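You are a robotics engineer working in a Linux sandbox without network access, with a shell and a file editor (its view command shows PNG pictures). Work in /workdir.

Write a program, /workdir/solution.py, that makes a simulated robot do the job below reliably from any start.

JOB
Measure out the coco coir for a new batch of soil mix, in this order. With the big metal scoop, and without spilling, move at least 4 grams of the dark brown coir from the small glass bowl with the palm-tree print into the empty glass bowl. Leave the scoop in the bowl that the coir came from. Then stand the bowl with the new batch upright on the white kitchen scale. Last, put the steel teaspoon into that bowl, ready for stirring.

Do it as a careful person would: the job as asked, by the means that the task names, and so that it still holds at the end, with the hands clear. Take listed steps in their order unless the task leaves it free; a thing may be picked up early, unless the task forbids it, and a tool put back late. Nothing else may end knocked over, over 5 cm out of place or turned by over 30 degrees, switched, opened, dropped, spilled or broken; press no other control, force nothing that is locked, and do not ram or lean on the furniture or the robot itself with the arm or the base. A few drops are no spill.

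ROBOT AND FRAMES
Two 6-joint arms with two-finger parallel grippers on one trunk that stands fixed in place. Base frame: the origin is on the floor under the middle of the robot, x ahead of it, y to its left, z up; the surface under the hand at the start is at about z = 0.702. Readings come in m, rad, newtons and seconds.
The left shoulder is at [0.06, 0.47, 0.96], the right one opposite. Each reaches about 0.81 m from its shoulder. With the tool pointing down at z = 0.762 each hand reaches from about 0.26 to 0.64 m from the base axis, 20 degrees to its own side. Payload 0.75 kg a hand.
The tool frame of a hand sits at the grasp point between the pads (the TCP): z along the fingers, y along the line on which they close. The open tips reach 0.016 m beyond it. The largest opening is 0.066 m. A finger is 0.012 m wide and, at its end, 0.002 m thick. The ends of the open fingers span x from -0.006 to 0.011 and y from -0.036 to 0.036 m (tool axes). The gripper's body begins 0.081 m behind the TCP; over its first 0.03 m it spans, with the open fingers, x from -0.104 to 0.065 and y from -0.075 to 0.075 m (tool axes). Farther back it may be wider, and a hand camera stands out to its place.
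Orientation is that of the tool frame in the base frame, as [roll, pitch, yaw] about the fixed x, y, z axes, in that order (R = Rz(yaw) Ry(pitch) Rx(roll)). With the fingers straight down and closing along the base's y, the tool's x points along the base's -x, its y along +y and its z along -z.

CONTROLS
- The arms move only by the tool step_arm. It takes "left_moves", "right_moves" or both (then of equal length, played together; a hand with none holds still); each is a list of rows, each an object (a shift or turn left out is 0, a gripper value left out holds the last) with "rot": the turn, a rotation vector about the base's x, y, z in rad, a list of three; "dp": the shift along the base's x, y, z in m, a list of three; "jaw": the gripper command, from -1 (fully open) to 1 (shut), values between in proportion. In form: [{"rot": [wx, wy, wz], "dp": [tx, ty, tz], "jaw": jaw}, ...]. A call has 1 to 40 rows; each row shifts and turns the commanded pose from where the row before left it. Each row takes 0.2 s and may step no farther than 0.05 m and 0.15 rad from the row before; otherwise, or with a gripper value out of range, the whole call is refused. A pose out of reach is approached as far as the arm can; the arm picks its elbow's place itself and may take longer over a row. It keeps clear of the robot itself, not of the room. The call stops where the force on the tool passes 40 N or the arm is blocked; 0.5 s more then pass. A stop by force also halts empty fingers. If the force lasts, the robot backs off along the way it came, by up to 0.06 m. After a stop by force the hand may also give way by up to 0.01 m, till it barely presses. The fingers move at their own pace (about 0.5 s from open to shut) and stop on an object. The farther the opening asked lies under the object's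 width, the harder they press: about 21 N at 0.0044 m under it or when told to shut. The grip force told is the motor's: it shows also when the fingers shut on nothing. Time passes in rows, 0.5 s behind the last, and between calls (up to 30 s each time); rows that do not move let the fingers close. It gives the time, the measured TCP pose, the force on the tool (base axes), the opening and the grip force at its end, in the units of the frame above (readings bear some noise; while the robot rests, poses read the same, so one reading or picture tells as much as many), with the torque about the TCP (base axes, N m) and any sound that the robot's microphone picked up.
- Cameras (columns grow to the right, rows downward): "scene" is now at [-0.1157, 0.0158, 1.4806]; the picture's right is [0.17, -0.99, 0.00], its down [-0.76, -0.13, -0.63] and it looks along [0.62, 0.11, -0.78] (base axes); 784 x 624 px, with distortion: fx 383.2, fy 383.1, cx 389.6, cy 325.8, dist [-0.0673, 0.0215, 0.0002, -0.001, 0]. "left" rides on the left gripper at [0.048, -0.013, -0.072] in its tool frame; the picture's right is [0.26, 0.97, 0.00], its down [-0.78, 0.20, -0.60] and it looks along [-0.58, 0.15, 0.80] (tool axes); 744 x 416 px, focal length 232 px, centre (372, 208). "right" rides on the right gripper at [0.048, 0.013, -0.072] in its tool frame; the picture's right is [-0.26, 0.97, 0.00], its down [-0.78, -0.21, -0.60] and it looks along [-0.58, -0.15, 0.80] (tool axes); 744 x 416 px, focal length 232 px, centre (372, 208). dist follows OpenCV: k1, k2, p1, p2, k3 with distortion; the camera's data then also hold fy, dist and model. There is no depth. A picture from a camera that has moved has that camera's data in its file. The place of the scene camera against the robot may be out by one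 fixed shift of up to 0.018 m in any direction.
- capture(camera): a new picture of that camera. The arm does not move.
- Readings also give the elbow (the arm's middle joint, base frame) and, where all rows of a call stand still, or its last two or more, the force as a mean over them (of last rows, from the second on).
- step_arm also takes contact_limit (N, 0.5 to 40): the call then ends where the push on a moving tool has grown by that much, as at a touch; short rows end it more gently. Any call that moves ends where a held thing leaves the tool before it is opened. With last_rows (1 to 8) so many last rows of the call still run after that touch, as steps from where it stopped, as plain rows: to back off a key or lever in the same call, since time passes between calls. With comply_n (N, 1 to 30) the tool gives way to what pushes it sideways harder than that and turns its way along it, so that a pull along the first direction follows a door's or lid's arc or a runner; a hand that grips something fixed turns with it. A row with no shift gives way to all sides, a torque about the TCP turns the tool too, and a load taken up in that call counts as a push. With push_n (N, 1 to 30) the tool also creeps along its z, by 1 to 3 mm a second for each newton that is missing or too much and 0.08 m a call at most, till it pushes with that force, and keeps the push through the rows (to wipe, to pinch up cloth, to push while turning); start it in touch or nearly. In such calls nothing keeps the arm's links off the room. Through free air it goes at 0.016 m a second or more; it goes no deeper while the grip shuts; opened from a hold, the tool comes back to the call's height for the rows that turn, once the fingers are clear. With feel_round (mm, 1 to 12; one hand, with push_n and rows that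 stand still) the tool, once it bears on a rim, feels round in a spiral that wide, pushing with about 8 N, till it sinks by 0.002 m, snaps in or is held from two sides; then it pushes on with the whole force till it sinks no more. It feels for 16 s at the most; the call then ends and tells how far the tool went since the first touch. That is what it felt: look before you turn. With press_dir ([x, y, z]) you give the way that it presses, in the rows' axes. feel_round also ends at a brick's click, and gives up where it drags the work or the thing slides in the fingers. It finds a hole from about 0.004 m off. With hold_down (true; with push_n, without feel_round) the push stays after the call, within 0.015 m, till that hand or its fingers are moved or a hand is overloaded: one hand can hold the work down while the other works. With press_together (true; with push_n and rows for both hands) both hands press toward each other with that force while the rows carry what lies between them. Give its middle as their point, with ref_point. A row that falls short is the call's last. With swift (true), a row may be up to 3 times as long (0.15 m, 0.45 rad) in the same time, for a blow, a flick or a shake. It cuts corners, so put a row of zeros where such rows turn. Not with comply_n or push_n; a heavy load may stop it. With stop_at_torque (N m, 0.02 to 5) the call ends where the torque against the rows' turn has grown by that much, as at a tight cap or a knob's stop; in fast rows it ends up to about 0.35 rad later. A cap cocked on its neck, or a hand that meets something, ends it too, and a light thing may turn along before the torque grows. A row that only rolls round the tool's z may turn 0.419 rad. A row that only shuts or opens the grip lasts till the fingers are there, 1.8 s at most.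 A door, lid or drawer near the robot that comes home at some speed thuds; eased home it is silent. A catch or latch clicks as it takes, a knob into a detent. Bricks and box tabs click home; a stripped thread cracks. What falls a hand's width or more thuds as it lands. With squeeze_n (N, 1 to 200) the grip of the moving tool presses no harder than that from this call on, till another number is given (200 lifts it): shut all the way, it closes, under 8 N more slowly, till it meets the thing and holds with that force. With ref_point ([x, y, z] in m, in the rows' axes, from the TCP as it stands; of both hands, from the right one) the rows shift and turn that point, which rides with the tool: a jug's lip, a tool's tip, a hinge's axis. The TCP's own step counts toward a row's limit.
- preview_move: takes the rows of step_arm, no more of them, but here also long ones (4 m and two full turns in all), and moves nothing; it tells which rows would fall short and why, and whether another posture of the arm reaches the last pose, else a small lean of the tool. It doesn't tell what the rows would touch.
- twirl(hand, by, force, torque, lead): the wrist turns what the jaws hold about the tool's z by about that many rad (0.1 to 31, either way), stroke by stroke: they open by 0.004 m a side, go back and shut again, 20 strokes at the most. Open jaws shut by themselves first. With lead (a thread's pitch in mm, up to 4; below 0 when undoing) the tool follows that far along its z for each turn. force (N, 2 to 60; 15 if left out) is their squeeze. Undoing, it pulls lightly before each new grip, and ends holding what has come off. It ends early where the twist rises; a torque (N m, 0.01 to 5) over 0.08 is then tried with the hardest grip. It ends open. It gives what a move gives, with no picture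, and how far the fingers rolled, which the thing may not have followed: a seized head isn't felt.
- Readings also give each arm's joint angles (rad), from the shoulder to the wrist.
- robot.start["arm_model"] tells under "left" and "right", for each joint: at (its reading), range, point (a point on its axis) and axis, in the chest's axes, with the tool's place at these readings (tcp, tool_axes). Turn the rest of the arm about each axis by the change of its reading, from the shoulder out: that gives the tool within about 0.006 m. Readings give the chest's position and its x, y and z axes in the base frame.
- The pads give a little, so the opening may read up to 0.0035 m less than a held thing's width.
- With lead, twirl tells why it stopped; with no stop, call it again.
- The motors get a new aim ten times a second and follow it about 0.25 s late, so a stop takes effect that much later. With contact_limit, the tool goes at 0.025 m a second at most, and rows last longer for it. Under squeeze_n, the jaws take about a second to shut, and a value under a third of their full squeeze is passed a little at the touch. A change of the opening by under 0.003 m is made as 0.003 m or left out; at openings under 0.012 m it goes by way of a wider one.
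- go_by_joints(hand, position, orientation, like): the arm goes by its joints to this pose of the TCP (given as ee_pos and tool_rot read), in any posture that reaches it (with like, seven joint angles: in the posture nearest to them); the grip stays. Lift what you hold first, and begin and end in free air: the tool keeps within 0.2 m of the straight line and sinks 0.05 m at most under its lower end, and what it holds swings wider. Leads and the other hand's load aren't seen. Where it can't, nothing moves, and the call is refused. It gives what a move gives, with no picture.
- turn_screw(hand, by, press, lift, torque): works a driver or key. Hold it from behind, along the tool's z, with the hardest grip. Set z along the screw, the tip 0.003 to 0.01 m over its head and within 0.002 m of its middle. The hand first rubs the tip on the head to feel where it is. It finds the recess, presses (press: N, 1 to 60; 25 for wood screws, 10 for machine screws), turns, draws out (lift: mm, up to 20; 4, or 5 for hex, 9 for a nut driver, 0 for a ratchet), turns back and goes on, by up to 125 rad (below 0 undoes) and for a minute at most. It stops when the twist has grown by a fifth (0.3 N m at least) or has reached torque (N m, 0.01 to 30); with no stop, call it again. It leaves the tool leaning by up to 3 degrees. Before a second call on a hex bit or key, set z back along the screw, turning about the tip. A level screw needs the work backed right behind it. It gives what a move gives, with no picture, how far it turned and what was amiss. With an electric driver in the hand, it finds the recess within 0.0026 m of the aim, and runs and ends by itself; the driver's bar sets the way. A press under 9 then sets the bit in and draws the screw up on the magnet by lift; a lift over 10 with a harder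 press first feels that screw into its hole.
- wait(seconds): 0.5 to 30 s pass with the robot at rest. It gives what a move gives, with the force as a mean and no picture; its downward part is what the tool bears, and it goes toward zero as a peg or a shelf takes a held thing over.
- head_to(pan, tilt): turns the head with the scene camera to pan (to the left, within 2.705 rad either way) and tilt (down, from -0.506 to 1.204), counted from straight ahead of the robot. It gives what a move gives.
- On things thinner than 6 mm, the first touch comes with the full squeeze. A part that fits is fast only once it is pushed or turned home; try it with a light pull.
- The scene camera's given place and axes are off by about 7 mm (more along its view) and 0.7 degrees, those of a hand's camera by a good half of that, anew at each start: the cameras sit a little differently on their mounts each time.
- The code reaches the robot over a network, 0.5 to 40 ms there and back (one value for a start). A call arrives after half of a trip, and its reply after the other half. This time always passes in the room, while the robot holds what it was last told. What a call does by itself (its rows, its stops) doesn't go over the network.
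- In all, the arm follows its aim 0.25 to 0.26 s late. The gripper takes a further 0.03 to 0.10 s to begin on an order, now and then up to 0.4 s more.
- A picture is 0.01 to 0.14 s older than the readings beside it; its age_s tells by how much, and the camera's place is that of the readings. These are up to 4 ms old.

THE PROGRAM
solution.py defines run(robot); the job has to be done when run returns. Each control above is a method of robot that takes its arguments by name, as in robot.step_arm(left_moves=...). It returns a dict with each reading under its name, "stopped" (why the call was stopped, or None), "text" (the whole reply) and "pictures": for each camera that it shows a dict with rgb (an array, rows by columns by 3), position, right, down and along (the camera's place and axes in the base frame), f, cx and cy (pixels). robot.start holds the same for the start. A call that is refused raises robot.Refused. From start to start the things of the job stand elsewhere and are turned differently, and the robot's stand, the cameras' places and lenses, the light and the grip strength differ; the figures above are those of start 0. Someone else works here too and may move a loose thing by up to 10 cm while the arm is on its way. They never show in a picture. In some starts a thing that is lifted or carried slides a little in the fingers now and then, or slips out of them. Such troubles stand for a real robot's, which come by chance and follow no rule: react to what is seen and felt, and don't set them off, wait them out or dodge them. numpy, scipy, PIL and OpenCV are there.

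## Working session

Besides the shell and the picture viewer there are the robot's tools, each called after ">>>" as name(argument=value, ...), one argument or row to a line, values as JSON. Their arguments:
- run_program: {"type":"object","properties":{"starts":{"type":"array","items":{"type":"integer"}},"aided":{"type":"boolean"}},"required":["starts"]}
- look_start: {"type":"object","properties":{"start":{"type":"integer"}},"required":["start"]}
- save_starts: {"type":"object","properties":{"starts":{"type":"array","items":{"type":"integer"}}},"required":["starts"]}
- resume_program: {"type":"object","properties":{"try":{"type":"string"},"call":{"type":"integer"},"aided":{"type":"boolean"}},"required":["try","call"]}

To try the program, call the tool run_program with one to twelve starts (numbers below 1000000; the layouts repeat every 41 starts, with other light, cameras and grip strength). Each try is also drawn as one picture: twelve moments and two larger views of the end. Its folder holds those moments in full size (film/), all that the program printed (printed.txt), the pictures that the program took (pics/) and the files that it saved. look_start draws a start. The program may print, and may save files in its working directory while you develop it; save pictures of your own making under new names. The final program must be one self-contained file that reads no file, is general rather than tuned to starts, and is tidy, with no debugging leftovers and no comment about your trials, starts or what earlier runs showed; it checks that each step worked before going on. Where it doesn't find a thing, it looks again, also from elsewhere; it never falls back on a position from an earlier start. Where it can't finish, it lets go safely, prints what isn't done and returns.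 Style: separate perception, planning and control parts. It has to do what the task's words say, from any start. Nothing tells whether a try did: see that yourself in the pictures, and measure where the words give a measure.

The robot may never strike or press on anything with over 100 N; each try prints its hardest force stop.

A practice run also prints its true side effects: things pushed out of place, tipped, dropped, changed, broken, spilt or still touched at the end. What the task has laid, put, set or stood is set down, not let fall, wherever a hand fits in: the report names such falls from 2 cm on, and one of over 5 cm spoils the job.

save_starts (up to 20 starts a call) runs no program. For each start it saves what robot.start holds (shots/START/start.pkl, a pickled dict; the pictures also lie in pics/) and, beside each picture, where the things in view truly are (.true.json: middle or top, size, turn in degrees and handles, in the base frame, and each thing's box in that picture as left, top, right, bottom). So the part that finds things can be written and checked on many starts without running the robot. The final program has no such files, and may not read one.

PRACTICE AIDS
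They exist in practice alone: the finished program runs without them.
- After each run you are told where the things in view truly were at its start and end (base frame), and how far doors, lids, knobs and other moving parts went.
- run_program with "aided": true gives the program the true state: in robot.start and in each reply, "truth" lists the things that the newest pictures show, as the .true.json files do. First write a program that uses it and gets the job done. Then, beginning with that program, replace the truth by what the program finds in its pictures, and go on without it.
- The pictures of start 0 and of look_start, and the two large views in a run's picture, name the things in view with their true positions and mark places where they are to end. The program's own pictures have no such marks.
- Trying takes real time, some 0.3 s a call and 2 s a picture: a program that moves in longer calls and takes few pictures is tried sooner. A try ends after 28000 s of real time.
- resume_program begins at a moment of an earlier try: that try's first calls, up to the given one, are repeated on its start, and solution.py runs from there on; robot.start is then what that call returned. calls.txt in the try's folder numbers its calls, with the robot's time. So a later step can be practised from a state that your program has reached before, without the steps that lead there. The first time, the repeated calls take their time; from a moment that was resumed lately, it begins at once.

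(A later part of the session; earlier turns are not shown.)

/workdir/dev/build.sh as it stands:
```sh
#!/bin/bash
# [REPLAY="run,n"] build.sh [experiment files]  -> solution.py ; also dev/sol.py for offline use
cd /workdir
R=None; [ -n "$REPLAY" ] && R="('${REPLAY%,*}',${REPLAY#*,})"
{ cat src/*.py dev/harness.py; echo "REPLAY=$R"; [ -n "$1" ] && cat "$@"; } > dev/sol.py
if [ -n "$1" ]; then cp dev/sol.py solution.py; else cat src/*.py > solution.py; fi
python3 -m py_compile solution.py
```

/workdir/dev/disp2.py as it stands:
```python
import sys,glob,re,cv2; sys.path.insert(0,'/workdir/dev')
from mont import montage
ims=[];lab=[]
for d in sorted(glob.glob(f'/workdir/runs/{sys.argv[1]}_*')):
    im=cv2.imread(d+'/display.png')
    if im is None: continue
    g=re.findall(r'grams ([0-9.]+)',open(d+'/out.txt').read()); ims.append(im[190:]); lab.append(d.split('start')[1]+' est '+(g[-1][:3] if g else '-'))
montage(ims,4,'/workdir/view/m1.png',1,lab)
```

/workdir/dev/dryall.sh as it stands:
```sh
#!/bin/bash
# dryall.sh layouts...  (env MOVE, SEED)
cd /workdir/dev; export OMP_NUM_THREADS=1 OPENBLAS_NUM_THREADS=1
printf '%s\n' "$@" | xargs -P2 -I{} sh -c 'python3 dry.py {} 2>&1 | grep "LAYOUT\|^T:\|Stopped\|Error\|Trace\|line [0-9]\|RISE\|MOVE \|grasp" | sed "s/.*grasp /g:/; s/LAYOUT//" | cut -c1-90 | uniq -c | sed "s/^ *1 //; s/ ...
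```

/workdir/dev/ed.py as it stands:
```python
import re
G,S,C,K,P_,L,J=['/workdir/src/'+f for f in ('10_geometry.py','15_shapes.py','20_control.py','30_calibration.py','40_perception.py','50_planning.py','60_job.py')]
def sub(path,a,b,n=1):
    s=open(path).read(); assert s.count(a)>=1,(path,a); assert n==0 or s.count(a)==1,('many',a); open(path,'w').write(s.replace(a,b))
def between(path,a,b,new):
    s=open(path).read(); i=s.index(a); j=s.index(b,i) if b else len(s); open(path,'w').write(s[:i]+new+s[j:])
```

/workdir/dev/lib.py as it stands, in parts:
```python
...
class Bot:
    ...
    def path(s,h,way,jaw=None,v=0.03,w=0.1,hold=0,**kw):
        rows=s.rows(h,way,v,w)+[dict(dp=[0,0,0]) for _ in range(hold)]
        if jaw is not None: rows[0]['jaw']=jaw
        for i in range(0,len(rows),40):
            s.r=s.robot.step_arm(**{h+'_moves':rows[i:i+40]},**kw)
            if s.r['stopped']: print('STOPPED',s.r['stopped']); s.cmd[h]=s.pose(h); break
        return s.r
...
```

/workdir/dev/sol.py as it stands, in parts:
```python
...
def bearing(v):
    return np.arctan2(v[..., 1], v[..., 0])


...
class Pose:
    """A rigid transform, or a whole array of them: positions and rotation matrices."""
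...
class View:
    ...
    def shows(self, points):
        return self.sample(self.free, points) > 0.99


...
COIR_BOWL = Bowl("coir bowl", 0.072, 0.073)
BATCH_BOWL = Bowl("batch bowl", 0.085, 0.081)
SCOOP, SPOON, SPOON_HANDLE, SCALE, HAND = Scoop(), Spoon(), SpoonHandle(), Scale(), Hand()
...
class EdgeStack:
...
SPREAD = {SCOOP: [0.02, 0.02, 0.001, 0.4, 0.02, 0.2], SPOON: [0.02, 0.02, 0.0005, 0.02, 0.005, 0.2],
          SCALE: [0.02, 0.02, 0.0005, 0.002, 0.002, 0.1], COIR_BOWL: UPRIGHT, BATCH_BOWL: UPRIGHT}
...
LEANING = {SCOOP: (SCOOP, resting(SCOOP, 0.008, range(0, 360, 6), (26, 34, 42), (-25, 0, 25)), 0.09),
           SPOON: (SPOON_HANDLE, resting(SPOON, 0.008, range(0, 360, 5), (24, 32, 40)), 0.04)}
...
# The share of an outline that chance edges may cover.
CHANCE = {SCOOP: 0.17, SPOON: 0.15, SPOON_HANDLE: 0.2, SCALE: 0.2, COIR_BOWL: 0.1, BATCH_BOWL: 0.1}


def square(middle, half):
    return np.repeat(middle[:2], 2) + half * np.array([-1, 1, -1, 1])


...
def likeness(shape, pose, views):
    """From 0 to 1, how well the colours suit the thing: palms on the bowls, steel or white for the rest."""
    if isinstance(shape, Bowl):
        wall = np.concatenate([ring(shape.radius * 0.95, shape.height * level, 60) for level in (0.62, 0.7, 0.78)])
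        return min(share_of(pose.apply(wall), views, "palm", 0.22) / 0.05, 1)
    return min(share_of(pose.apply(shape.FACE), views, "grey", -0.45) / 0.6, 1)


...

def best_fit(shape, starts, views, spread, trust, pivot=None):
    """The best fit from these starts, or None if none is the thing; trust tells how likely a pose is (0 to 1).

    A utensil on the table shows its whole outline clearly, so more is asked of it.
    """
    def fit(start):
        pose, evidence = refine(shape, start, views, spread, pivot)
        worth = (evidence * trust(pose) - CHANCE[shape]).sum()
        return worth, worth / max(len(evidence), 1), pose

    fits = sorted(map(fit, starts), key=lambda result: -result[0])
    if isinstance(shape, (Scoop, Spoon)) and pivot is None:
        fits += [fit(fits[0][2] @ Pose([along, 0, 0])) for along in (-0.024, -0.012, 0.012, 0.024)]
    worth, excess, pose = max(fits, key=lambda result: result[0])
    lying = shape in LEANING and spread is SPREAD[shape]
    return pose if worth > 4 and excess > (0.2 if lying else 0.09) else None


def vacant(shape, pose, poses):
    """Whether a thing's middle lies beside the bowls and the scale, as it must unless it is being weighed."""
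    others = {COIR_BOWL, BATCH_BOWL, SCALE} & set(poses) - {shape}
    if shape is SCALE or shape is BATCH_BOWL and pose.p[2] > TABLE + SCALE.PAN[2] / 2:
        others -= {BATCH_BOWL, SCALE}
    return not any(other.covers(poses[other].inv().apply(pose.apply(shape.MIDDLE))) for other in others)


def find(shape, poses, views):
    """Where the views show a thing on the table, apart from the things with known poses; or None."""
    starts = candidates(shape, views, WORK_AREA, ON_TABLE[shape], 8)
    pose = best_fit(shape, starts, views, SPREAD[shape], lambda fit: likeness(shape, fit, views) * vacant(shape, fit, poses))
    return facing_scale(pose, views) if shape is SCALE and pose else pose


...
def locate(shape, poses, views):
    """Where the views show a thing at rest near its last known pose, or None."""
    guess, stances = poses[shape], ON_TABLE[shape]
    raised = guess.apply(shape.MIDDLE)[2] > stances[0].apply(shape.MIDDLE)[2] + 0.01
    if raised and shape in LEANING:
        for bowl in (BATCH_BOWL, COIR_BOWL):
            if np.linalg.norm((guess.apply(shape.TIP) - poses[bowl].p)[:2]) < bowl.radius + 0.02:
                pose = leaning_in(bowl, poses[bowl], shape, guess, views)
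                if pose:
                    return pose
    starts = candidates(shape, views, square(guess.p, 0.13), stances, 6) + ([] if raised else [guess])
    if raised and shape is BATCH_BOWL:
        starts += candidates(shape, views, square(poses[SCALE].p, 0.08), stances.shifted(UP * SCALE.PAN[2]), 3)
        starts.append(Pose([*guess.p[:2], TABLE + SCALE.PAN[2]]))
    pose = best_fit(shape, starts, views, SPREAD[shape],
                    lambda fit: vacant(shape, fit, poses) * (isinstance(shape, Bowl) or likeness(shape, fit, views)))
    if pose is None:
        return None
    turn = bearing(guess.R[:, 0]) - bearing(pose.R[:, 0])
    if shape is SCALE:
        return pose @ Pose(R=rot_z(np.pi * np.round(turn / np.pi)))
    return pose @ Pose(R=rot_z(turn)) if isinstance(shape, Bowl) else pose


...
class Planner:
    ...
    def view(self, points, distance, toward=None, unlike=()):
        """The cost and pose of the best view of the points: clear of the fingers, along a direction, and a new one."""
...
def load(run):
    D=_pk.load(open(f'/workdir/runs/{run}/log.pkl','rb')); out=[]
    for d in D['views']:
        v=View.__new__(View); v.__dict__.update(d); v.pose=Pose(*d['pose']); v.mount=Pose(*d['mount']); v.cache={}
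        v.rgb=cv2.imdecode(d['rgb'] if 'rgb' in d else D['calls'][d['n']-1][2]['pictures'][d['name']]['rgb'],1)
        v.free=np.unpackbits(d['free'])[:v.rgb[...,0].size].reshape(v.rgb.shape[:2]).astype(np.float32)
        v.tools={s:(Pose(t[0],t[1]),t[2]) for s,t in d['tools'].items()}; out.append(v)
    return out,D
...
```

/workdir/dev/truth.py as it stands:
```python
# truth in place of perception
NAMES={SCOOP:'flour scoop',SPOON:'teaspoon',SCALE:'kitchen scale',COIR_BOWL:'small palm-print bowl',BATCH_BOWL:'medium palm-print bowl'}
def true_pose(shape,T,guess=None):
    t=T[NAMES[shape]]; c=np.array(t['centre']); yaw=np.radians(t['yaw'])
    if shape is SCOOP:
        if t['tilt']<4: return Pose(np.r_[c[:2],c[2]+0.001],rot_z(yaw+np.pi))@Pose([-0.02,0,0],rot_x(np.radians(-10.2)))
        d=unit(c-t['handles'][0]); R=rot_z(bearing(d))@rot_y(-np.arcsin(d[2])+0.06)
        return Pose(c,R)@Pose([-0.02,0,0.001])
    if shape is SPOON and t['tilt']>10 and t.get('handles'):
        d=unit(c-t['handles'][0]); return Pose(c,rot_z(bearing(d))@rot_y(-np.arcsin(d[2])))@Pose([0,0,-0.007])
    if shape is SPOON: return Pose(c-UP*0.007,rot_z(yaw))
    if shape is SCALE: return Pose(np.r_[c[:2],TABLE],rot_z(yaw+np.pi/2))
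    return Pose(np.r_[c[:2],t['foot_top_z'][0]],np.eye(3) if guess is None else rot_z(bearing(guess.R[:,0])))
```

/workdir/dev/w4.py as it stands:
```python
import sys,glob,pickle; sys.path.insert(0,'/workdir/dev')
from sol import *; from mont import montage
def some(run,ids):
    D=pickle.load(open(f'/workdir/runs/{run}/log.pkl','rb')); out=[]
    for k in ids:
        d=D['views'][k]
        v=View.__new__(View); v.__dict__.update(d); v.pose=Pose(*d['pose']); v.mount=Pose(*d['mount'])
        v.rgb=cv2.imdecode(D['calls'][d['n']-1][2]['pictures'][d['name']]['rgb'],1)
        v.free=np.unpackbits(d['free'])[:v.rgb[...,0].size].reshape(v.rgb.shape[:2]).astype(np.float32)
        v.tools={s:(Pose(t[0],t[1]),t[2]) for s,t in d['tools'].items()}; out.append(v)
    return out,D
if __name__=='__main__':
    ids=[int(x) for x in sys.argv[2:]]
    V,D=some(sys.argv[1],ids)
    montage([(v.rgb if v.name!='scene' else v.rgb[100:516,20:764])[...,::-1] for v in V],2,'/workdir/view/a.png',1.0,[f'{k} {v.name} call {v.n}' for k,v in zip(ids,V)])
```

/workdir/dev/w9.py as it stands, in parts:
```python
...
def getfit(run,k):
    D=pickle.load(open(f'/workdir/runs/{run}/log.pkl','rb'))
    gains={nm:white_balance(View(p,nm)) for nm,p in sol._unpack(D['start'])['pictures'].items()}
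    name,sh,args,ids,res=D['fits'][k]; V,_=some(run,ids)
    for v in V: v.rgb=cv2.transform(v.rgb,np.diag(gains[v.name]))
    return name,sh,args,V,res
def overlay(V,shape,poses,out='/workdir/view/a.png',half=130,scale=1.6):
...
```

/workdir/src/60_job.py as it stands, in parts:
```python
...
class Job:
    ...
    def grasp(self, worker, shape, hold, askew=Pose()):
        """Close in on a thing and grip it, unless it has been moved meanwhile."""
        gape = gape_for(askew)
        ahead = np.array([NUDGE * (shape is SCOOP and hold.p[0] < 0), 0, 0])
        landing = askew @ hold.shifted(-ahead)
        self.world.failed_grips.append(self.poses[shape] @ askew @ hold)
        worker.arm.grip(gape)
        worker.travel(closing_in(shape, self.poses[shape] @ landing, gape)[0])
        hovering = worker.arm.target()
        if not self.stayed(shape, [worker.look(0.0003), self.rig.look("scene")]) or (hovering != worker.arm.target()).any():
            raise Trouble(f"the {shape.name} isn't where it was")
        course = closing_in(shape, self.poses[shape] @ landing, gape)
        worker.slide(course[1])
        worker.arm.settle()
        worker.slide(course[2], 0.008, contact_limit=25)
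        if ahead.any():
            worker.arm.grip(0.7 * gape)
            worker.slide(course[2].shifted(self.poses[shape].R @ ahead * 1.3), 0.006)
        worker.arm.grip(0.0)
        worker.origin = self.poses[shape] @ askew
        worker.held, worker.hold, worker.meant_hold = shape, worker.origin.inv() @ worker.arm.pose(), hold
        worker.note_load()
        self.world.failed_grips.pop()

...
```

View /workdir/view/a.png

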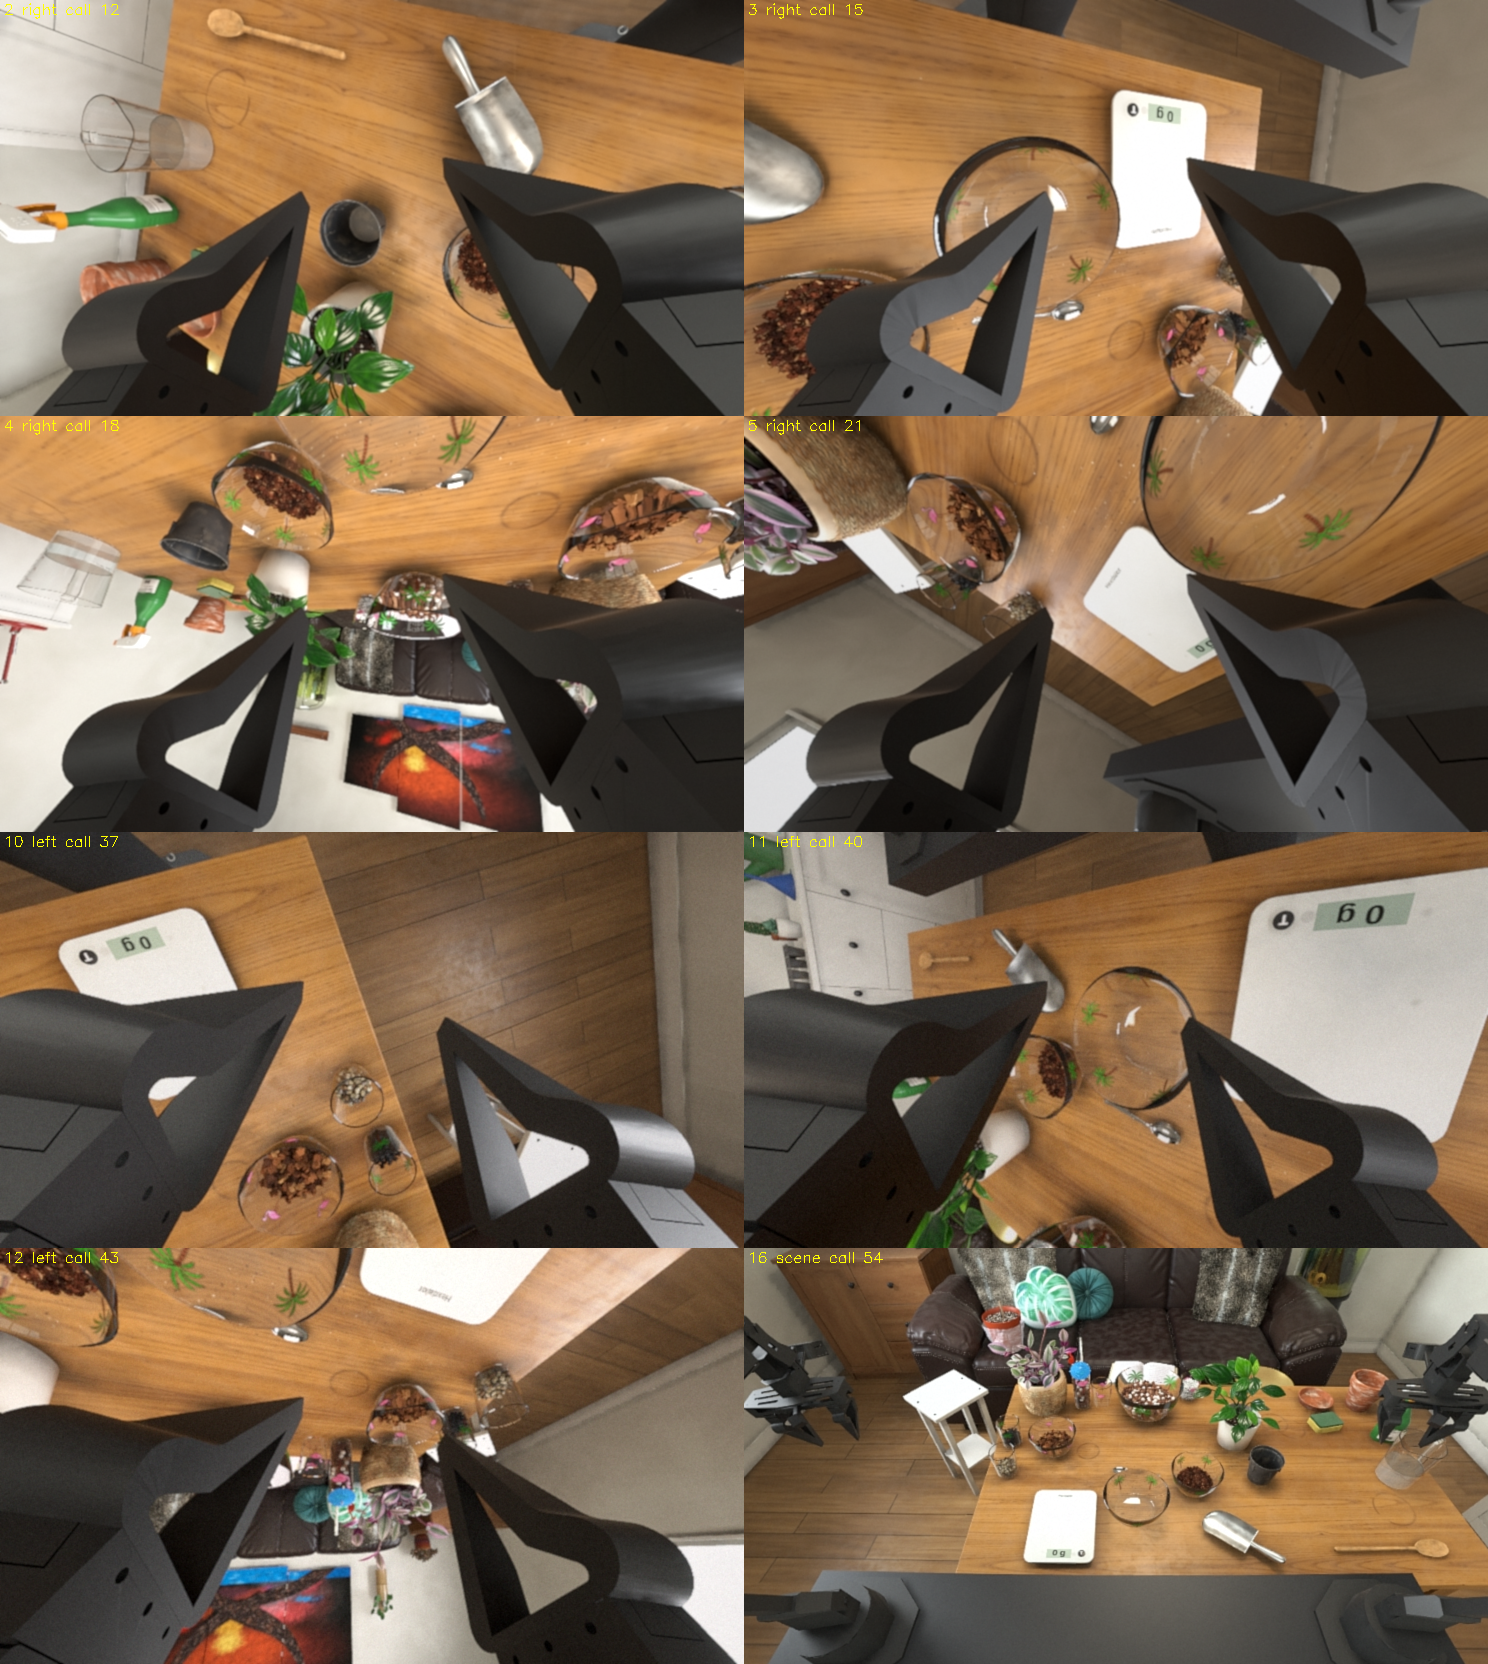

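```bash
cd /workdir && python3 - <<'EOF'
import sys; sys.path.insert(0,'dev')
from ed import *
between(P_,"def best_fit(","    def fit(start):",'''def best_fit(shape, starts, views, spread, trust, pivot=None, least=FAINT):
    """The best fit from these starts, or None if none is the thing; trust tells how likely a pose is (0 to 1)."""
''')
sub(P_,'''    lying = shape in LEANING and spread is SPREAD[shape]
    return pose if worth > 4 and excess > (0.2 if lying else 0.09) else None
''','''    return pose if worth > 4 and excess > least else None
''')
sub(P_,'''BATCH_BOWL: 0.1}


def square''','''BATCH_BOWL: 0.1}
# How much more than that has to show: of glass and of things seen through it, and of a utensil in plain view.
FAINT, PLAIN = 0.09, 0.2


def square''')
sub(P_,'''    pose = best_fit(shape, starts, views, SPREAD[shape], lambda fit: likeness(shape, fit, views) * vacant(shape, fit, poses))
''','''    pose = best_fit(shape, starts, views, SPREAD[shape], lambda fit: likeness(shape, fit, views) * vacant(shape, fit, poses),
                    least=PLAIN if shape is SCOOP else FAINT)
''')
sub(P_,'''(isinstance(shape, Bowl) or likeness(shape, fit, views)))
''','''(isinstance(shape, Bowl) or likeness(shape, fit, views)),
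                    least=PLAIN if shape in LEANING else FAINT)
''')
EOF
dev/build.sh dev/truth.py; cd dev; cat > w13.py <<'EOF'
# re-run logged find/locate fits: run k...
import sys; sys.path.insert(0,'/workdir/dev')
from w9 import *; import sol
SH={s.name:s for s in (SCOOP,SPOON,SCALE,COIR_BOWL,BATCH_BOWL)}
_r=sol.refine; last=[]
def refine2(*a,**k):
    r=_r(*a,**k); last.append(r); return r
sol.refine=refine2
for k in map(int,sys.argv[2:]):
    name,sh,args,V,res=getfit(sys.argv[1],k); last.clear()
    r=getattr(sol,name)(SH[sh],{SH[n]:Pose(*T) for n,T in args[0].items()},V)
    print(k,name,sh,None if r is None else (r.p,np.degrees(bearing(r.R[:,0])).round()),[(p.p[:2].round(3).tolist(),round(e.mean(),2),round(likeness(SH[sh],p,V),1)) for p,e in sorted(last,key=lambda x:-x[1].mean() if len(x[1]) else 0)[:6]])
    if r is not None: overlay([v for v in V if v.shows(r.p[None]).all()][:8],SH[sh],[r],half=70,scale=2.5)
EOF
export OMP_NUM_THREADS=1 OPENBLAS_NUM_THREADS=1; python3 w13.py 033_start42 4 9 14 & python3 w13.py 033_start77 4 9 14; wait; sed -n '/^\[13[0-9] /,/^\[19[0-9] /p' ../runs/033_start67/out.txt | cut -c1-170;  sed -n '/^\[12[0-9] /,/^\[20[0-9] /p' ../runs/033_start101/out.txt | cut -c1-170
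```

```text
4 find teaspoon (array([ 0.546, -0.065,  0.702]), np.float64(82.0)) [([0.546, -0.065], np.float64(0.3), 1), ([0.546, -0.065], np.float64(0.3), 1), ([0.547, -0.065], np.float64(0.28), 1), ([0.549, -0.052], np.float64(0.2), 1), ([0.476, 0.151], np.float64(0.18), 1), ([0.474, 0.121], np.float64(0.18), 1)]
9 find teaspoon (array([ 0.546, -0.064,  0.702]), np.float64(81.0)) [([0.546, -0.064], np.float64(0.28), 1), ([0.546, -0.065], np.float64(0.27), 1), ([0.546, -0.065], np.float64(0.27), 1), ([0.476, 0.124], np.float64(0.24), 1), ([0.476, 0.152], np.float64(0.22), 1), ([0.286, -0.62], np.float64(0.19), np.float64(0.0))]
14 find teaspoon (array([ 0.546, -0.064,  0.702]), np.float64(83.0)) [([0.546, -0.064], np.float64(0.34), 1), ([0.545, -0.064], np.float64(0.34), 1), ([0.546, -0.064], np.float64(0.34), 1), ([0.549, -0.045], np.float64(0.21), 1), ([0.543, -0.077], np.float64(0.19), 1), ([0.195, -0.031], np.float64(0.19), np.float64(0.8))]
4 find teaspoon (array([0.53 , 0.151, 0.702]), np.float64(-88.0)) [([0.53, 0.149], np.float64(0.33), 1), ([0.53, 0.151], np.float64(0.33), 1), ([0.531, 0.147], np.float64(0.32), 1), ([0.531, 0.132], np.float64(0.24), 1), ([0.529, 0.163], np.float64(0.23), 1), ([0.298, -0.628], np.float64(0.22), np.float64(0.1))]
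9 find teaspoon (array([0.53 , 0.15 , 0.702]), np.float64(-88.0)) [([0.53, 0.15], np.float64(0.35), 1), ([0.53, 0.151], np.float64(0.35), 1), ([0.531, 0.144], np.float64(0.32), 1), ([0.533, 0.129], np.float64(0.25), 1), ([0.298, -0.626], np.float64(0.24), np.float64(0.0)), ([0.529, 0.167], np.float64(0.24), 1)]
14 find teaspoon (array([0.53 , 0.15 , 0.702]), np.float64(-89.0)) [([0.53, 0.15], np.float64(0.33), 1), ([0.53, 0.151], np.float64(0.32), 1), ([0.53, 0.148], np.float64(0.31), 1), ([0.531, 0.133], np.float64(0.23), 1), ([0.529, 0.168], np.float64(0.2), 1), ([0.297, -0.566], np.float64(0.19), np.float64(0.0))]
[126 v38 t293] check_hold batch bowl
   #15 in_hand scoop v38-41 [ 363 -111  822] ypr[91  1  2] ev 0.46/398 other 0.18/350 moved [-1  1 -7] 11deg 0.8s
   held scoop open 0.0146 F [-1. -0.  2.] hold [-30  -2  10] ypr[  -3  -59 -176] ([0.364, -0.084, 0.819], 13)
   #16 locate batch bowl v38-41 [368  -5 701] ypr[0 0 0] ev 0.54/230 other 0.07/162 moved [1 0 0] 0deg 0.2s
[137 v42 t312] check_hold batch bowl
   #17 in_hand scoop v42-45 [ 365 -112  827] ypr[ 90 -11   1] ev 0.51/385 other 0.18/364 moved [0 0 0] 1deg 0.8s
   held scoop open 0.0146 F [-1. -0.  4.] hold [-30  -2  10] ypr[  -2  -58 -177] ([0.366, -0.085, 0.828], 16)
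   #18 locate batch bowl v42-45 [368  -5 701] ypr[0 0 0] ev 0.58/209 other 0.08/173 moved [0 0 0] 0deg 0.2s
STOPPED 150 stopped in row 32 (right hand): the held thing left the tool; the commanded pose is now the measured one
   TROUBLE 150 the right arm stopped: stopped in row 32 (right hand): the held thing left the tool; the commanded pose is now the measured one
[151 v46 t337] fill
[151 v46 t337] inspect scoop
   #19 locate scoop v46-48 [398 -59 785] ypr[123  26 -12] ev 0.49/376 other 0.18/388 moved [  3   4 -68] 33deg 1.2s
[160 v49 t351] take scoop
[160 v49 t351] grasp scoop
   #20 locate scoop v49-50 [392 -49 788] ypr[123  29 -20] ev 0.50/130 other 0.32/141 moved [-6 10  3] 9deg 1.0s
   TROUBLE 166 the scoop isn't where it was
[166 v51 t370] fill
[166 v51 t370] inspect scoop
   #21 locate scoop v51-53 [397 -58 788] ypr[123  26 -13] ev 0.44/390 other 0.20/390 moved [ 5 -8  0] 7deg 1.7s
[174 v54 t382] take scoop
[174 v54 t382] grasp scoop
   #22 locate scoop v54-55 [398 -59 786] ypr[123  26 -13] ev 0.51/186 other 0.21/184 moved [ 1 -1 -1] 0deg 1.0s
   MOVED 184 flour scoop [0.388, -0.039, 0.772] -57.0 -> [0.388, -0.036, 0.772] -54.0 tilt 27
   -> right open 0.016 planned [-20   0   0] ypr[ -12  -38 -161] err [-4.215 -5.081  1.165]
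[186 v56 t407] move_load
[186 v56 t407] check_hold coir bowl
   #23 in_hand scoop v56-59 [399 -54 903] ypr[125  31 -17] ev 0.50/321 other 0.17/366 moved [ 0  4 -6] 7deg 1.3s
   held scoop open 0.0156 F [ 7.  6. -4.] hold [-30  -2   2] ypr[ -20  -41 -154] ([0.39, -0.036, 0.89], 33)
   #24 locate coir bowl v56-59 [ 458 -177  701] ypr[0 0 0] ev 0.24/302 other 0.08/128 moved [ 2 -1  0] 0deg 0.2s
[198 v60 t443] check_hold coir bowl
   #25 in_hand scoop v60-63 [ 405 -268  825] ypr[ 63   0 -10] ev 0.45/326 other 0.15/361 moved [-2 -1 -4] 15deg 0.8s
   held scoop open 0.0151 F [-2.  1.  3.] hold [-28   0  -3] ypr[ -37  -45 -136] ([0.418, -0.243, 0.823], 1)
   #26 locate coir bowl v60-63 [ 457 -176  701] ypr[0 0 0] ev 0.37/185 other 0.17/187 moved [-1  1  0] 0deg 0.2s
[209 v64 t469] check_hold coir bowl
```

```bash
cd /workdir && sed -n 8,75p runs/033_start67/out.txt | cut -c1-170; sed -n '/add_spoon/,$p' runs/033_start53/out.txt | cut -c1-170;  sed -n '/add_spoon/,$p' runs/033_start101/out.txt | cut -c1-170
```

```text
[54 v17 t88] inspect scoop
   #5 locate scoop v17-19 [ 228 -297  726] ypr[ 85   0 -10] ev 0.53/298 other 0.28/294 moved [ 0  1 -1] 1deg 0.7s
[61 v20 t130] take scoop
[61 v20 t130] grasp scoop
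   #6 locate scoop v20-21 [ 228 -297  726] ypr[85  0 -9] ev 0.55/143 other 0.32/134 moved [0 0 0] 1deg 0.5s
   MOVED 67 flour scoop [0.239, -0.275, 0.723] -94.0 -> [0.317, -0.28, 0.723] -87.0 tilt 13
   MOVED 68 flour scoop [0.317, -0.28, 0.723] -87.0 -> [0.32, -0.28, 0.723] -87.0 tilt 21
   MOVED 69 flour scoop [0.32, -0.28, 0.723] -87.0 -> [0.319, -0.28, 0.723] -87.0 tilt 17
   MOVED 70 flour scoop [0.319, -0.28, 0.723] -87.0 -> [0.311, -0.28, 0.723] -86.0 tilt 0
   -> right open 0.0 planned [ 60 -36  14] ypr[   0    0 -155] err [-0.562  0.248  0.123]
[73 v22 t155] release
[75 v22 t157] fill
[75 v22 t157] inspect scoop
   #7 locate scoop v22-24 None ev - other 0.23/188  0.7s
   #8 locate scoop v22-26 None ev - other 0.21/207  0.8s
   #9 locate scoop v23-28 None ev - other 0.19/302  1.0s
   #10 locate scoop v25-30 None ev - other 0.17/349  1.3s
   #11 locate scoop v27-32 None ev - other 0.19/254  1.4s
   #12 find scoop v33-49 [ 304 -303  728] ypr[96  1 -9] ev 0.58/1032 other 0.22/1124 moved [ -3 194   3] 13deg 13.9s
   TROUBLE 150 the scoop isn't where it was last seen
[150 v50 t282] fill
[150 v50 t282] inspect scoop
   #13 locate scoop v50-52 [ 304 -302  729] ypr[ 96   1 -11] ev 0.60/376 other 0.28/351 moved [0 0 0] 2deg 1.0s
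[157 v53 t309] take scoop
[157 v53 t309] grasp scoop
   #14 locate scoop v53-54 [ 305 -304  726] ypr[ 96   0 -11] ev 0.55/203 other 0.24/107 moved [ 1 -2 -2] 1deg 0.6s
   -> right open 0.0162 planned [-14   0   0] ypr[172  29 163] err [ 2.843 -3.28   0.054]
[169 v55 t340] move_load
[169 v55 t340] check_hold coir bowl
   #15 in_hand scoop v55-58 [ 310 -301  855] ypr[ 97   4 -10] ev 0.57/254 other 0.08/299 moved [ 0  4 -1] 4deg 0.8s
   held scoop open 0.016 F [ 4.  1. -6.] hold [-16  -2  -2] ypr[172  33 165] ([0.315, -0.281, 0.848], 4)
   #16 locate coir bowl v55-58 [ 460 -245  702] ypr[0 0 0] ev 0.38/259 other 0.14/230 moved [0 0 0] 0deg 0.2s
[181 v59 t370] check_hold coir bowl
   #17 in_hand scoop v59-62 [ 407 -338  830] ypr[60 -8 -2] ev 0.54/272 other 0.14/304 moved [ 0 -1  0] 3deg 0.9s
   held scoop open 0.016 F [-2.  0.  4.] hold [-15  -2  -3] ypr[170  35 161] ([0.425, -0.318, 0.828], 13)
   #18 locate coir bowl v59-62 [ 460 -245  702] ypr[0 0 0] ev 0.45/224 other 0.11/186 moved [ 0 -1  0] 0deg 0.2s
[196 v63 t405] check_hold batch bowl
   #19 in_hand scoop v63-66 [ 406 -334  829] ypr[61  1  1] ev 0.44/248 other 0.17/261 moved [ 0  2 -4] 11deg 0.8s
   held scoop open 0.016 F [  2.  -0. -10.] hold [-15  -3  -6] ypr[167  45 159] ([0.423, -0.314, 0.823], 14)
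   #20 locate batch bowl v63-66 [412 -51 702] ypr[0 0 0] ev 0.52/234 other 0.09/225 moved [0 1 0] 0deg 0.2s
[207 v67 t427] check_hold batch bowl
   #21 in_hand scoop v67-70 [ 412 -151  828] ypr[ 92 -12   2] ev 0.49/286 other 0.19/323 moved [-2  1 -1] 3deg 1.0s
   held scoop open 0.016 F [-4. -2.  3.] hold [-17  -3  -4] ypr[168  44 163] ([0.419, -0.13, 0.827], 17)
   #22 locate batch bowl v67-70 [412 -51 702] ypr[0 0 0] ev 0.56/217 other 0.11/232 moved [0 0 0] 0deg 0.2s
[223 v71 t466] check_hold batch bowl
   #23 in_hand scoop v71-74 [ 410 -155  827] ypr[91 -9  1] ev 0.54/285 other 0.19/288 moved [0 1 0] 1deg 0.8s
   held scoop open 0.016 F [-1. -1.  2.] hold [-17  -3  -4] ypr[167  45 162] ([0.419, -0.134, 0.825], 14)
[234 v75 t491] fill
[234 v75 t491] grams_in_batch
   #24 locate batch bowl v75-76 [412 -51 702] ypr[0 0 0] ev 0.56/182 other 0.09/159 moved [0 0 0] 0deg 0.3s
   grams 5.85365
[238 v77 t497] leave_scoop
[238 v77 t497] check_hold coir bowl
   #25 in_hand scoop v77-80 [ 434 -346  833] ypr[76 -9 -1] ev 0.48/295 other 0.17/347 moved [-2  0  1] 1deg 1.0s
   held scoop open 0.016 F [-3.  1.  2.] hold [-18  -5  -6] ypr[165  46 161] ([0.449, -0.326, 0.83], 13)
   #26 locate coir bowl v77-80 [ 460 -245  702] ypr[0 0 0] ev 0.35/268 other 0.12/250 moved [0 1 0] 0deg 0.3s
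[249 v81 t518] check_hold coir bowl
   #27 in_hand scoop v81-84 [ 407 -334  834] ypr[59 -8  0] ev 0.48/278 other 0.16/338 moved [-1  1  0] 1deg 0.9s
   held scoop open 0.016 F [ 4. -1. -8.] hold [-18  -6  -7] ypr[166  48 161] ([0.428, -0.317, 0.83], 14)
   #28 locate coir bowl v81-84 [ 460 -245  702] ypr[0 0 0] ev 0.40/273 other 0.10/189 moved [0 0 0] 0deg 0.2s
[262 v85 t544] release
   MOVED 263 flour scoop [0.447, -0.291, 0.791] -120.0 -> [0.445, -0.291, 0.791] -120.0 tilt 32
[264 v85 t547] leave_scoop
[264 v85 t547] inspect scoop
   MOVED 265 flour scoop [0.445, -0.291, 0.791] -120.0 -> [0.445, -0.29, 0.791] -120.0 tilt 33
   #29 locate scoop v85-87 [ 428 -309  807] ypr[60 35  0] ev 0.44/255 other 0.22/264 moved [-2 -9  0] 6deg 1.6s
   #30 locate coir bowl v85-87 [ 460 -244  702] ypr[0 0 0] ev 0.48/170 other 0.11/154 moved [0 1 0] 0deg 0.2s
[272 v88 t558] weigh
[321 v99 t639] add_spoon
[321 v99 t639] inspect teaspoon
   MOVED 322 flour scoop [0.422, -0.034, 0.789] 135.0 -> [0.422, -0.034, 0.789] 136.0 tilt 39
   #44 locate teaspoon v99-101 [553 101 702] ypr[55  0 -2] ev 0.48/270 other 0.28/207 moved [0 0 0] 1deg 0.3s
   #45 locate batch bowl v99-101 [336 289 720] ypr[-2  0  0] ev 0.33/96 other 0.10/113 moved [1 1 0] 0deg 0.2s
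[328 v102 t651] take teaspoon
[328 v102 t651] grasp teaspoon
   #46 locate teaspoon v102-103 [553 101 702] ypr[56  0 -2] ev 0.58/112 other 0.30/137 moved [0 0 0] 1deg 0.2s
   MOVED 334 flour scoop [0.422, -0.035, 0.789] 136.0 -> [0.422, -0.035, 0.789] 136.0 tilt 40
STOPPED 336 stopped in row 4 (left hand): the force on the tool changed by as much as was asked; the commanded pose now lies on the row's line, as far along as the tool g
   TROUBLE 336 the left arm stopped: stopped in row 4 (left hand): the force on the tool changed by as much as was asked; the commanded pose now lies on the row's line, a
[338 v104 t669] add_spoon
[338 v104 t669] inspect teaspoon
   #47 locate teaspoon v104-106 [553 101 702] ypr[56  0 -2] ev 0.53/270 other 0.26/198 moved [0 0 0] 1deg 0.3s
   #48 locate batch bowl v104-106 [334 288 720] ypr[-2  0  0] ev 0.35/104 other 0.14/62 moved [-2 -1  0] 0deg 0.2s
[346 v107 t684] take teaspoon
[346 v107 t684] grasp teaspoon
   #49 locate teaspoon v107-108 [553 101 702] ypr[56  0 -2] ev 0.53/90 other 0.47/34 moved [0 0 0] 0deg 0.2s
   MOVED 355 teaspoon [0.557, 0.107, 0.709] 57.0 -> [0.564, 0.105, 0.709] 49.0 tilt 3
   TROUBLE 355 the teaspoon isn't in the fingers
   MOVED 356 teaspoon [0.564, 0.105, 0.709] 49.0 -> [0.566, 0.103, 0.709] 50.0 tilt 18
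[358 v109 t702] add_spoon
[358 v109 t702] inspect teaspoon
   #50 locate teaspoon v109-111 [562  98 702] ypr[47  0  0] ev 0.43/270 other 0.17/220 moved [ 7  0 -1] 19deg 0.3s
   #51 locate batch bowl v109-111 [336 289 720] ypr[-2  0  0] ev 0.34/96 other 0.09/113 moved [2 1 0] 0deg 0.2s
[366 v112 t712] take teaspoon
[366 v112 t712] grasp teaspoon
   #52 locate teaspoon v112-113 [562  98 702] ypr[46  0  0] ev 0.54/103 other 0.37/109 moved [1 0 0] 1deg 0.2s
   MOVED 375 teaspoon [0.566, 0.103, 0.709] 50.0 -> [0.572, 0.101, 0.716] 15.0 tilt 86
   -> left open 0.0017 planned [-13   1  21] ypr[-177   27 -174] err [ 2.313 -1.05   4.621]
   MOVED 376 flour scoop [0.422, -0.035, 0.789] 136.0 -> [0.422, -0.035, 0.789] 136.0 tilt 41
[376 v114 t731] check_hold batch bowl
   held teaspoon open 0.0017 F [ 5. -5. -3.] hold [-11   0  25] ypr[-177   27 -174] ([0.575, 0.1, 0.844], 86)
   #53 locate batch bowl v114-117 [337 289 720] ypr[-2  0  0] ev 0.39/223 other 0.09/196 moved [1 0 0] 0deg 0.4s
[388 v118 t767] check_hold batch bowl
   held teaspoon open 0.0017 F [ 3. -2. -3.] hold [-11   0  25] ypr[-177   27 -174] ([0.327, 0.319, 0.872], 93)
   #54 locate batch bowl v118-121 [335 287 720] ypr[-2  0  0] ev 0.42/323 other 0.10/214 moved [-1 -1  0] 0deg 0.4s
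[403 v122 t804] release
   MOVED 404 teaspoon [0.324, 0.317, 0.775] -49.0 -> [0.332, 0.302, 0.76] -45.0 tilt 24
[405 v122 t808] add_spoon
[405 v122 t808] inspect teaspoon
   #55 locate teaspoon v122-124 [326 298 754] ypr[-49  21  -5] ev 0.44/158 other 0.32/160 moved [ 10 -23 -11] 24deg 0.4s
   #56 locate batch bowl v122-124 [335 288 720] ypr[-2  0  0] ev 0.54/189 other 0.06/146 moved [0 0 0] 0deg 0.3s
peak MB 410 cpu 122
[360 v110 t780] add_spoon
[360 v110 t780] inspect teaspoon
   #50 locate teaspoon v110-112 [565  37 702] ypr[120   0  -3] ev 0.53/270 other 0.22/226 moved [-1  1  0] 2deg 0.4s
   #51 locate batch bowl v110-112 [339 186 720] ypr[-3  0  0] ev 0.34/101 other 0.10/64 moved [2 1 0] 0deg 0.2s
[367 v113 t794] take teaspoon
[367 v113 t794] grasp teaspoon
   #52 locate teaspoon v113-114 [566  36 702] ypr[118   0  -3] ev 0.55/109 other 0.16/157 moved [ 1 -1  0] 1deg 0.3s
   MOVED 376 teaspoon [0.566, 0.044, 0.709] 120.0 -> [0.568, 0.044, 0.709] 121.0 tilt 4
   -> left open 0.0048 planned [-1  1 21] ypr[ -4  36 174] err [-0.314 -1.978  3.993]
[379 v115 t821] release
   MOVED 380 teaspoon [0.371, 0.001, 0.711] 33.0 -> [0.371, 0.0, 0.709] 33.0 tilt 5
[381 v115 t823] add_spoon
[381 v115 t823] inspect teaspoon
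   #53 locate teaspoon v115-117 [368  -5 703] ypr[32  0  0] ev 0.52/186 other 0.31/160 moved [ 1 -2  0] 1deg 0.3s
   #54 locate batch bowl v115-117 [337 184 720] ypr[-3  0  0] ev 0.45/110 other 0.13/117 moved [-3 -1  0] 0deg 0.3s
[389 v118 t836] take teaspoon
[389 v118 t836] grasp teaspoon
   #55 locate teaspoon v118-119 [367  -6 702] ypr[32  0  0] ev 0.53/90 other 0.21/145 moved [ 0 -1 -1] 1deg 0.3s
STOPPED 397 stopped in row 3 (left hand): the force on the tool changed by as much as was asked; the commanded pose now lies on the row's line, as far along as the tool g
   TROUBLE 397 the left arm stopped: stopped in row 3 (left hand): the force on the tool changed by as much as was asked; the commanded pose now lies on the row's line, a
[399 v120 t854] add_spoon
[399 v120 t854] inspect teaspoon
   #56 locate teaspoon v120-122 [368  -5 702] ypr[32  0  0] ev 0.52/196 other 0.25/187 moved [0 1 0] 0deg 0.4s
   #57 locate batch bowl v120-122 [336 184 720] ypr[-3  0  0] ev 0.44/98 other 0.13/104 moved [-1  0  0] 0deg 0.3s
[407 v123 t866] take teaspoon
[407 v123 t866] grasp teaspoon
   #58 locate teaspoon v123-124 [369  -5 702] ypr[32  0  0] ev 0.55/107 other 0.27/139 moved [2 0 0] 0deg 0.4s
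   MOVED 416 teaspoon [0.371, 0.0, 0.709] 33.0 -> [0.372, -0.001, 0.714] 28.0 tilt 90
   -> left open 0.0019 planned [-11   0  19] ypr[180  15 180] err [ 1.006 -1.382  2.437]
[417 v125 t881] check_hold batch bowl
   MOVED 421 flour scoop [0.436, -0.215, 0.788] -118.0 -> [0.436, -0.215, 0.788] -118.0 tilt 34
   held teaspoon open 0.0019 F [ 3. -7. -4.] hold [-10  -1  22] ypr[180  15 180] ([0.375, -0.001, 0.841], 92)
   #59 locate batch bowl v125-128 [339 185 720] ypr[-3  0  0] ev 0.39/280 other 0.14/305 moved [4 1 0] 0deg 0.6s
[429 v129 t913] check_hold batch bowl
   held teaspoon open 0.0019 F [ 4. -5. -3.] hold [-10  -1  22] ypr[180  15 180] ([0.322, 0.212, 0.871], 98)
   #60 locate batch bowl v129-132 [339 183 720] ypr[-3  0  0] ev 0.39/279 other 0.08/208 moved [-1 -1  0] 0deg 0.4s
[442 v133 t942] release
   MOVED 443 teaspoon [0.32, 0.212, 0.781] -36.0 -> [0.331, 0.204, 0.76] -36.0 tilt 35
[444 v133 t945] add_spoon
[444 v133 t945] inspect teaspoon
   #61 locate teaspoon v133-135 [329 197 748] ypr[-43  31   3] ev 0.39/162 other 0.31/162 moved [ 17 -18 -22] 8deg 0.4s
   #62 locate batch bowl v133-135 [338 184 720] ypr[-3  0  0] ev 0.47/249 other 0.06/229 moved [-1  1  0] 0deg 0.3s
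peak MB 414 cpu 144
```

```bash
cd /workdir && cat > dev/w14.py <<'EOF'
# descents with contact_limit: forces and heights
import sys,pickle,glob,numpy as np
np.set_printoptions(suppress=True,precision=4,linewidth=200)
for d in sorted(sum([glob.glob(f'/workdir/runs/{a}*') for a in sys.argv[1:]],[])):
    C=pickle.load(open(d+'/log.pkl','rb'))['calls']
    for k,(n,kw,r) in enumerate(C):
        if 'contact_limit' in kw:
            s='left' if 'left_moves' in kw else 'right'; b=C[k-1][2]; rows=kw[s+'_moves']
            if b[s+'_ee_pos'][0]<0.34 and s=='right': continue
            print(d[-11:],k+1,s,'asked dz',round(sum(x['dp'][2] for x in rows),4),len(rows),'got',round(r[s+'_ee_pos'][2]-b[s+'_ee_pos'][2],4),'F',np.array(b[s+'_contact_force']),np.array(r[s+'_contact_force']),'STOP' if r['stopped'] else '','after grip',C[k+1][2].get(s+'_opening'),np.array(C[k+1][2][s+'_contact_force']))
EOF
python3 dev/w14.py 032 033 | grep -v "after grip 0.00[23]" ; python3 dev/w14.py 032 033 | grep  "after grip 0.00[23]" | head -8
```

```text
032_start27 84 right asked dz -0.0208 4 got -0.0208 F [ 2.3 -0.6  5.7] [ 4.4 -1.6  5.3]  after grip 0.025 [ 0.3 -1.2  4.7]
032_start27 261 left asked dz -0.0176 3 got -0.0207 F [ 3.  -2.1  4.7] [-15.6  12.1   5.8]  after grip 0.0048 [-0.8  2.3  4.3]
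032_start27 283 left asked dz -0.0264 4 got -0.0261 F [-8.6 13.1  6.2] [-8.1 12.   6.5]  after grip 0.0051 [-11.   13.8   5.9]
032_start32 288 right asked dz -0.0155 3 got -0.0201 F [2.2 1.9 5. ] [-11.8 -10.7   4.3]  after grip 0.0248 [-10.8 -10.8   3.1]
032_start32 409 left asked dz -0.021 3 got -0.0215 F [-10.2   6.3   3.4] [-10.4   9.5   5.3]  after grip 0.004 [-4.1  1.9  9.6]
032_start32 464 left asked dz -0.0239 3 got -0.0234 F [-21.2  12.7   5.4] [-23.1  13.6   5.5]  after grip 0.0052 [-22.8  13.5   5.6]
032_start35 421 left asked dz -0.0275 4 got -0.0291 F [-15.1   8.7   7.4] [-18.2  12.5   7.7]  after grip 0.005 [-2.5  3.   4. ]
032_start35 443 left asked dz -0.0246 4 got -0.0244 F [-8.4  6.7  5. ] [-15.1  12.8   5.2]  after grip 0.0048 [-14.   11.2   6.5]
032_start38 356 left asked dz -0.0219 4 got -0.0255 F [0.  1.8 4.9] [-15.2  10.7   7.8]  after grip 0.0017 [-15.7   9.7   5.8]
032_start38 378 left asked dz -0.0267 4 got -0.0266 F [-9.5 16.9  4.9] [-11.5  17.2   5.6]  after grip 0.0051 [-11.7  18.8   7.4]
032_start39 84 right asked dz -0.0253 4 got -0.0255 F [-6.9 -5.9  5.7] [-9.2 -5.9  5.6]  after grip 0.0017 [-9.6 -5.5  6.9]
032_start39 352 left asked dz -0.0209 4 got -0.0205 F [ 3.  -0.5  5.1] [11.7 -8.6 -4.2] STOP after grip 0.0535 [-2.7  0.6 -8.8]
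032_start39 370 left asked dz -0.0197 4 got -0.0245 F [-3.2  2.2  6.6] [-20.4  14.1   7.9]  after grip 0.0019 [-7.6  4.9  5.6]
032_start70 417 left asked dz -0.0251 4 got -0.0244 F [-11.   11.2   4.7] [-9.3  9.   5.1]  after grip 0.0043 [0.3 1.6 4.4]
032_start70 473 right asked dz -0.023 3 got -0.0238 F [-12.1 -12.5   6.7] [-14.5 -15.4   8.8]  after grip 0.0013 [-12.4 -12.8   7.7]
33_start101 182 right asked dz -0.023 4 got -0.023 F [3.7 2.3 5.8] [2.8 0.9 5. ]  after grip 0.0252 [-7.3 -7.6  5.2]
33_start101 375 left asked dz -0.022 3 got -0.0218 F [-18.7  13.3   7.4] [-19.7  14.9   8.9]  after grip 0.0048 [-11.8  10.1   8. ]
33_start101 397 left asked dz -0.0195 3 got -0.0128 F [ 0.6 -2.8  4.3] [ 0.9 -2.  -3.1] STOP after grip 0.0359 [-0.9  3.9 -8.7]
33_start101 415 left asked dz -0.0242 4 got -0.0232 F [-9.7 19.1  5.8] [-11.3  19.8   6. ]  after grip 0.0019 [-11.4  24.2   6.2]
033_start43 314 left asked dz -0.0215 3 got -0.0184 F [-21.6  14.3   5.8] [-7.7  5.5  4.8]  after grip 0.0018 [-0.7  1.6  4.3]
033_start53 281 left asked dz -0.0232 3 got -0.0214 F [0.4 0.4 5.1] [ 3.2 -1.3  5.7]  after grip 0.0042 [ 2.9 -3.8  7.7]
033_start53 336 left asked dz -0.02 4 got -0.0139 F [ 2.6 -2.2  2.4] [-0.4  1.4 -3.6] STOP after grip 0.0356 [-1.7 -0.2 -8.8]
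033_start53 354 left asked dz -0.0256 4 got -0.022 F [-17.2  16.9   6.2] [-2.7  0.1  4.7]  after grip 0.0 [-8.9  7.7  6.3]
033_start53 374 left asked dz -0.0182 3 got -0.0194 F [-11.3  10.3   5.2] [-13.   11.9   7.5]  after grip 0.0017 [-15.2  14.4   6.5]
033_start59 264 left asked dz -0.0248 4 got -0.0244 F [ 3.5 -0.6  6.1] [ 2.9 -0.6  5.5]  after grip 0.0042 [-0.6  0.2  5.4]
033_start59 334 left asked dz -0.0257 4 got -0.0262 F [-4.   0.8  3.4] [-17.6   9.7   7.4]  after grip 0.005 [-7.3  2.7  5.4]
033_start67 288 left asked dz -0.0191 3 got -0.0206 F [-7.8  9.2  4.3] [-11.7  13.2   5.2]  after grip 0.004 [-6.8  8.4  4.2]
033_start67 345 right asked dz -0.0232 3 got -0.0224 F [-17.  -12.6   6.8] [-17.6 -13.7   7.9]  after grip 0.0018 [-13.1  -9.7   7.1]
033_start67 368 left asked dz -0.0276 4 got -0.0253 F [-3.   6.4  4.9] [-4.5  7.7  6.2]  after grip 0.0018 [-6.2 10.   6.3]
033_start77 307 right asked dz -0.0202 4 got -0.0208 F [-0.9 -1.5  6.3] [-0.2 -1.1  6.5]  after grip 0.0246 [3.  1.2 3.6]
033_start77 552 left asked dz -0.0233 3 got -0.0207 F [-20.9  12.9   4.3] [-11.    6.7   4.5]  after grip 0.0018 [-12.5   7.3   3.9]
033_start78 382 left asked dz -0.0245 4 got -0.0242 F [-16.8  11.    6.8] [-16.9  11.4   7.9]  after grip 0.0054 [-15.7  10.6   7.7]
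032_start27 206 left asked dz -0.0202 3 got -0.0218 F [-3.6  4.2  4.4] [-10.8   9.8   6.1]  after grip 0.0031 [-5.8  4.8  6.4]
032_start31 69 right asked dz -0.0228 4 got -0.0244 F [2.2 1.1 5.9] [-5.1 -3.7  5.5]  after grip 0.0022 [-5.2 -3.6  6.4]
032_start31 215 left asked dz -0.0201 3 got -0.0216 F [-2.4  1.9  5.4] [-11.7  10.3   4.9]  after grip 0.0031 [-2.4  2.6  5.8]
032_start31 270 left asked dz -0.0237 3 got -0.0231 F [-12.6   5.6   4.5] [-16.9   7.2   8.4]  after grip 0.0031 [-9.3  3.6  4. ]
032_start35 366 left asked dz -0.0218 3 got -0.022 F [-3.   1.7  4.3] [-2.6  1.2  5. ]  after grip 0.0038 [-3.2  2.5  6.4]
032_start38 284 left asked dz -0.0198 4 got -0.0238 F [ 3.1 -1.3  4.9] [-11.9  12.4   4.9]  after grip 0.0032 [-12.4  12.5   5.4]
032_start39 297 left asked dz -0.0243 4 got -0.0245 F [-11.   11.8   5.4] [-12.7  14.    5. ]  after grip 0.0031 [-4.2  4.   4.8]
032_start70 496 left asked dz -0.0215 4 got -0.025 F [ 2.2 -1.2  5.5] [-15.9  17.1   5.4]  after grip 0.002 [-13.7  14.    5.8]
```

```bash
cd /workdir && sed -i 's/contact_limit=25/contact_limit=36/' src/60_job.py && dev/build.sh dev/truth.py dev/trace.py && python3 dev/disp2.py 033 2>/dev/null; dev/dryall.sh 1 36
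```

```text
36|2 g:scoop|RISE [0.   0.   0.11]|g:batch bowl|g:teaspoon|RISE [0.   0.   0.11]|
1|g:scoop|RISE [0.   0.   0.11]|g:batch bowl|2 g:teaspoon|RISE [0.   0.   0.11]|
```

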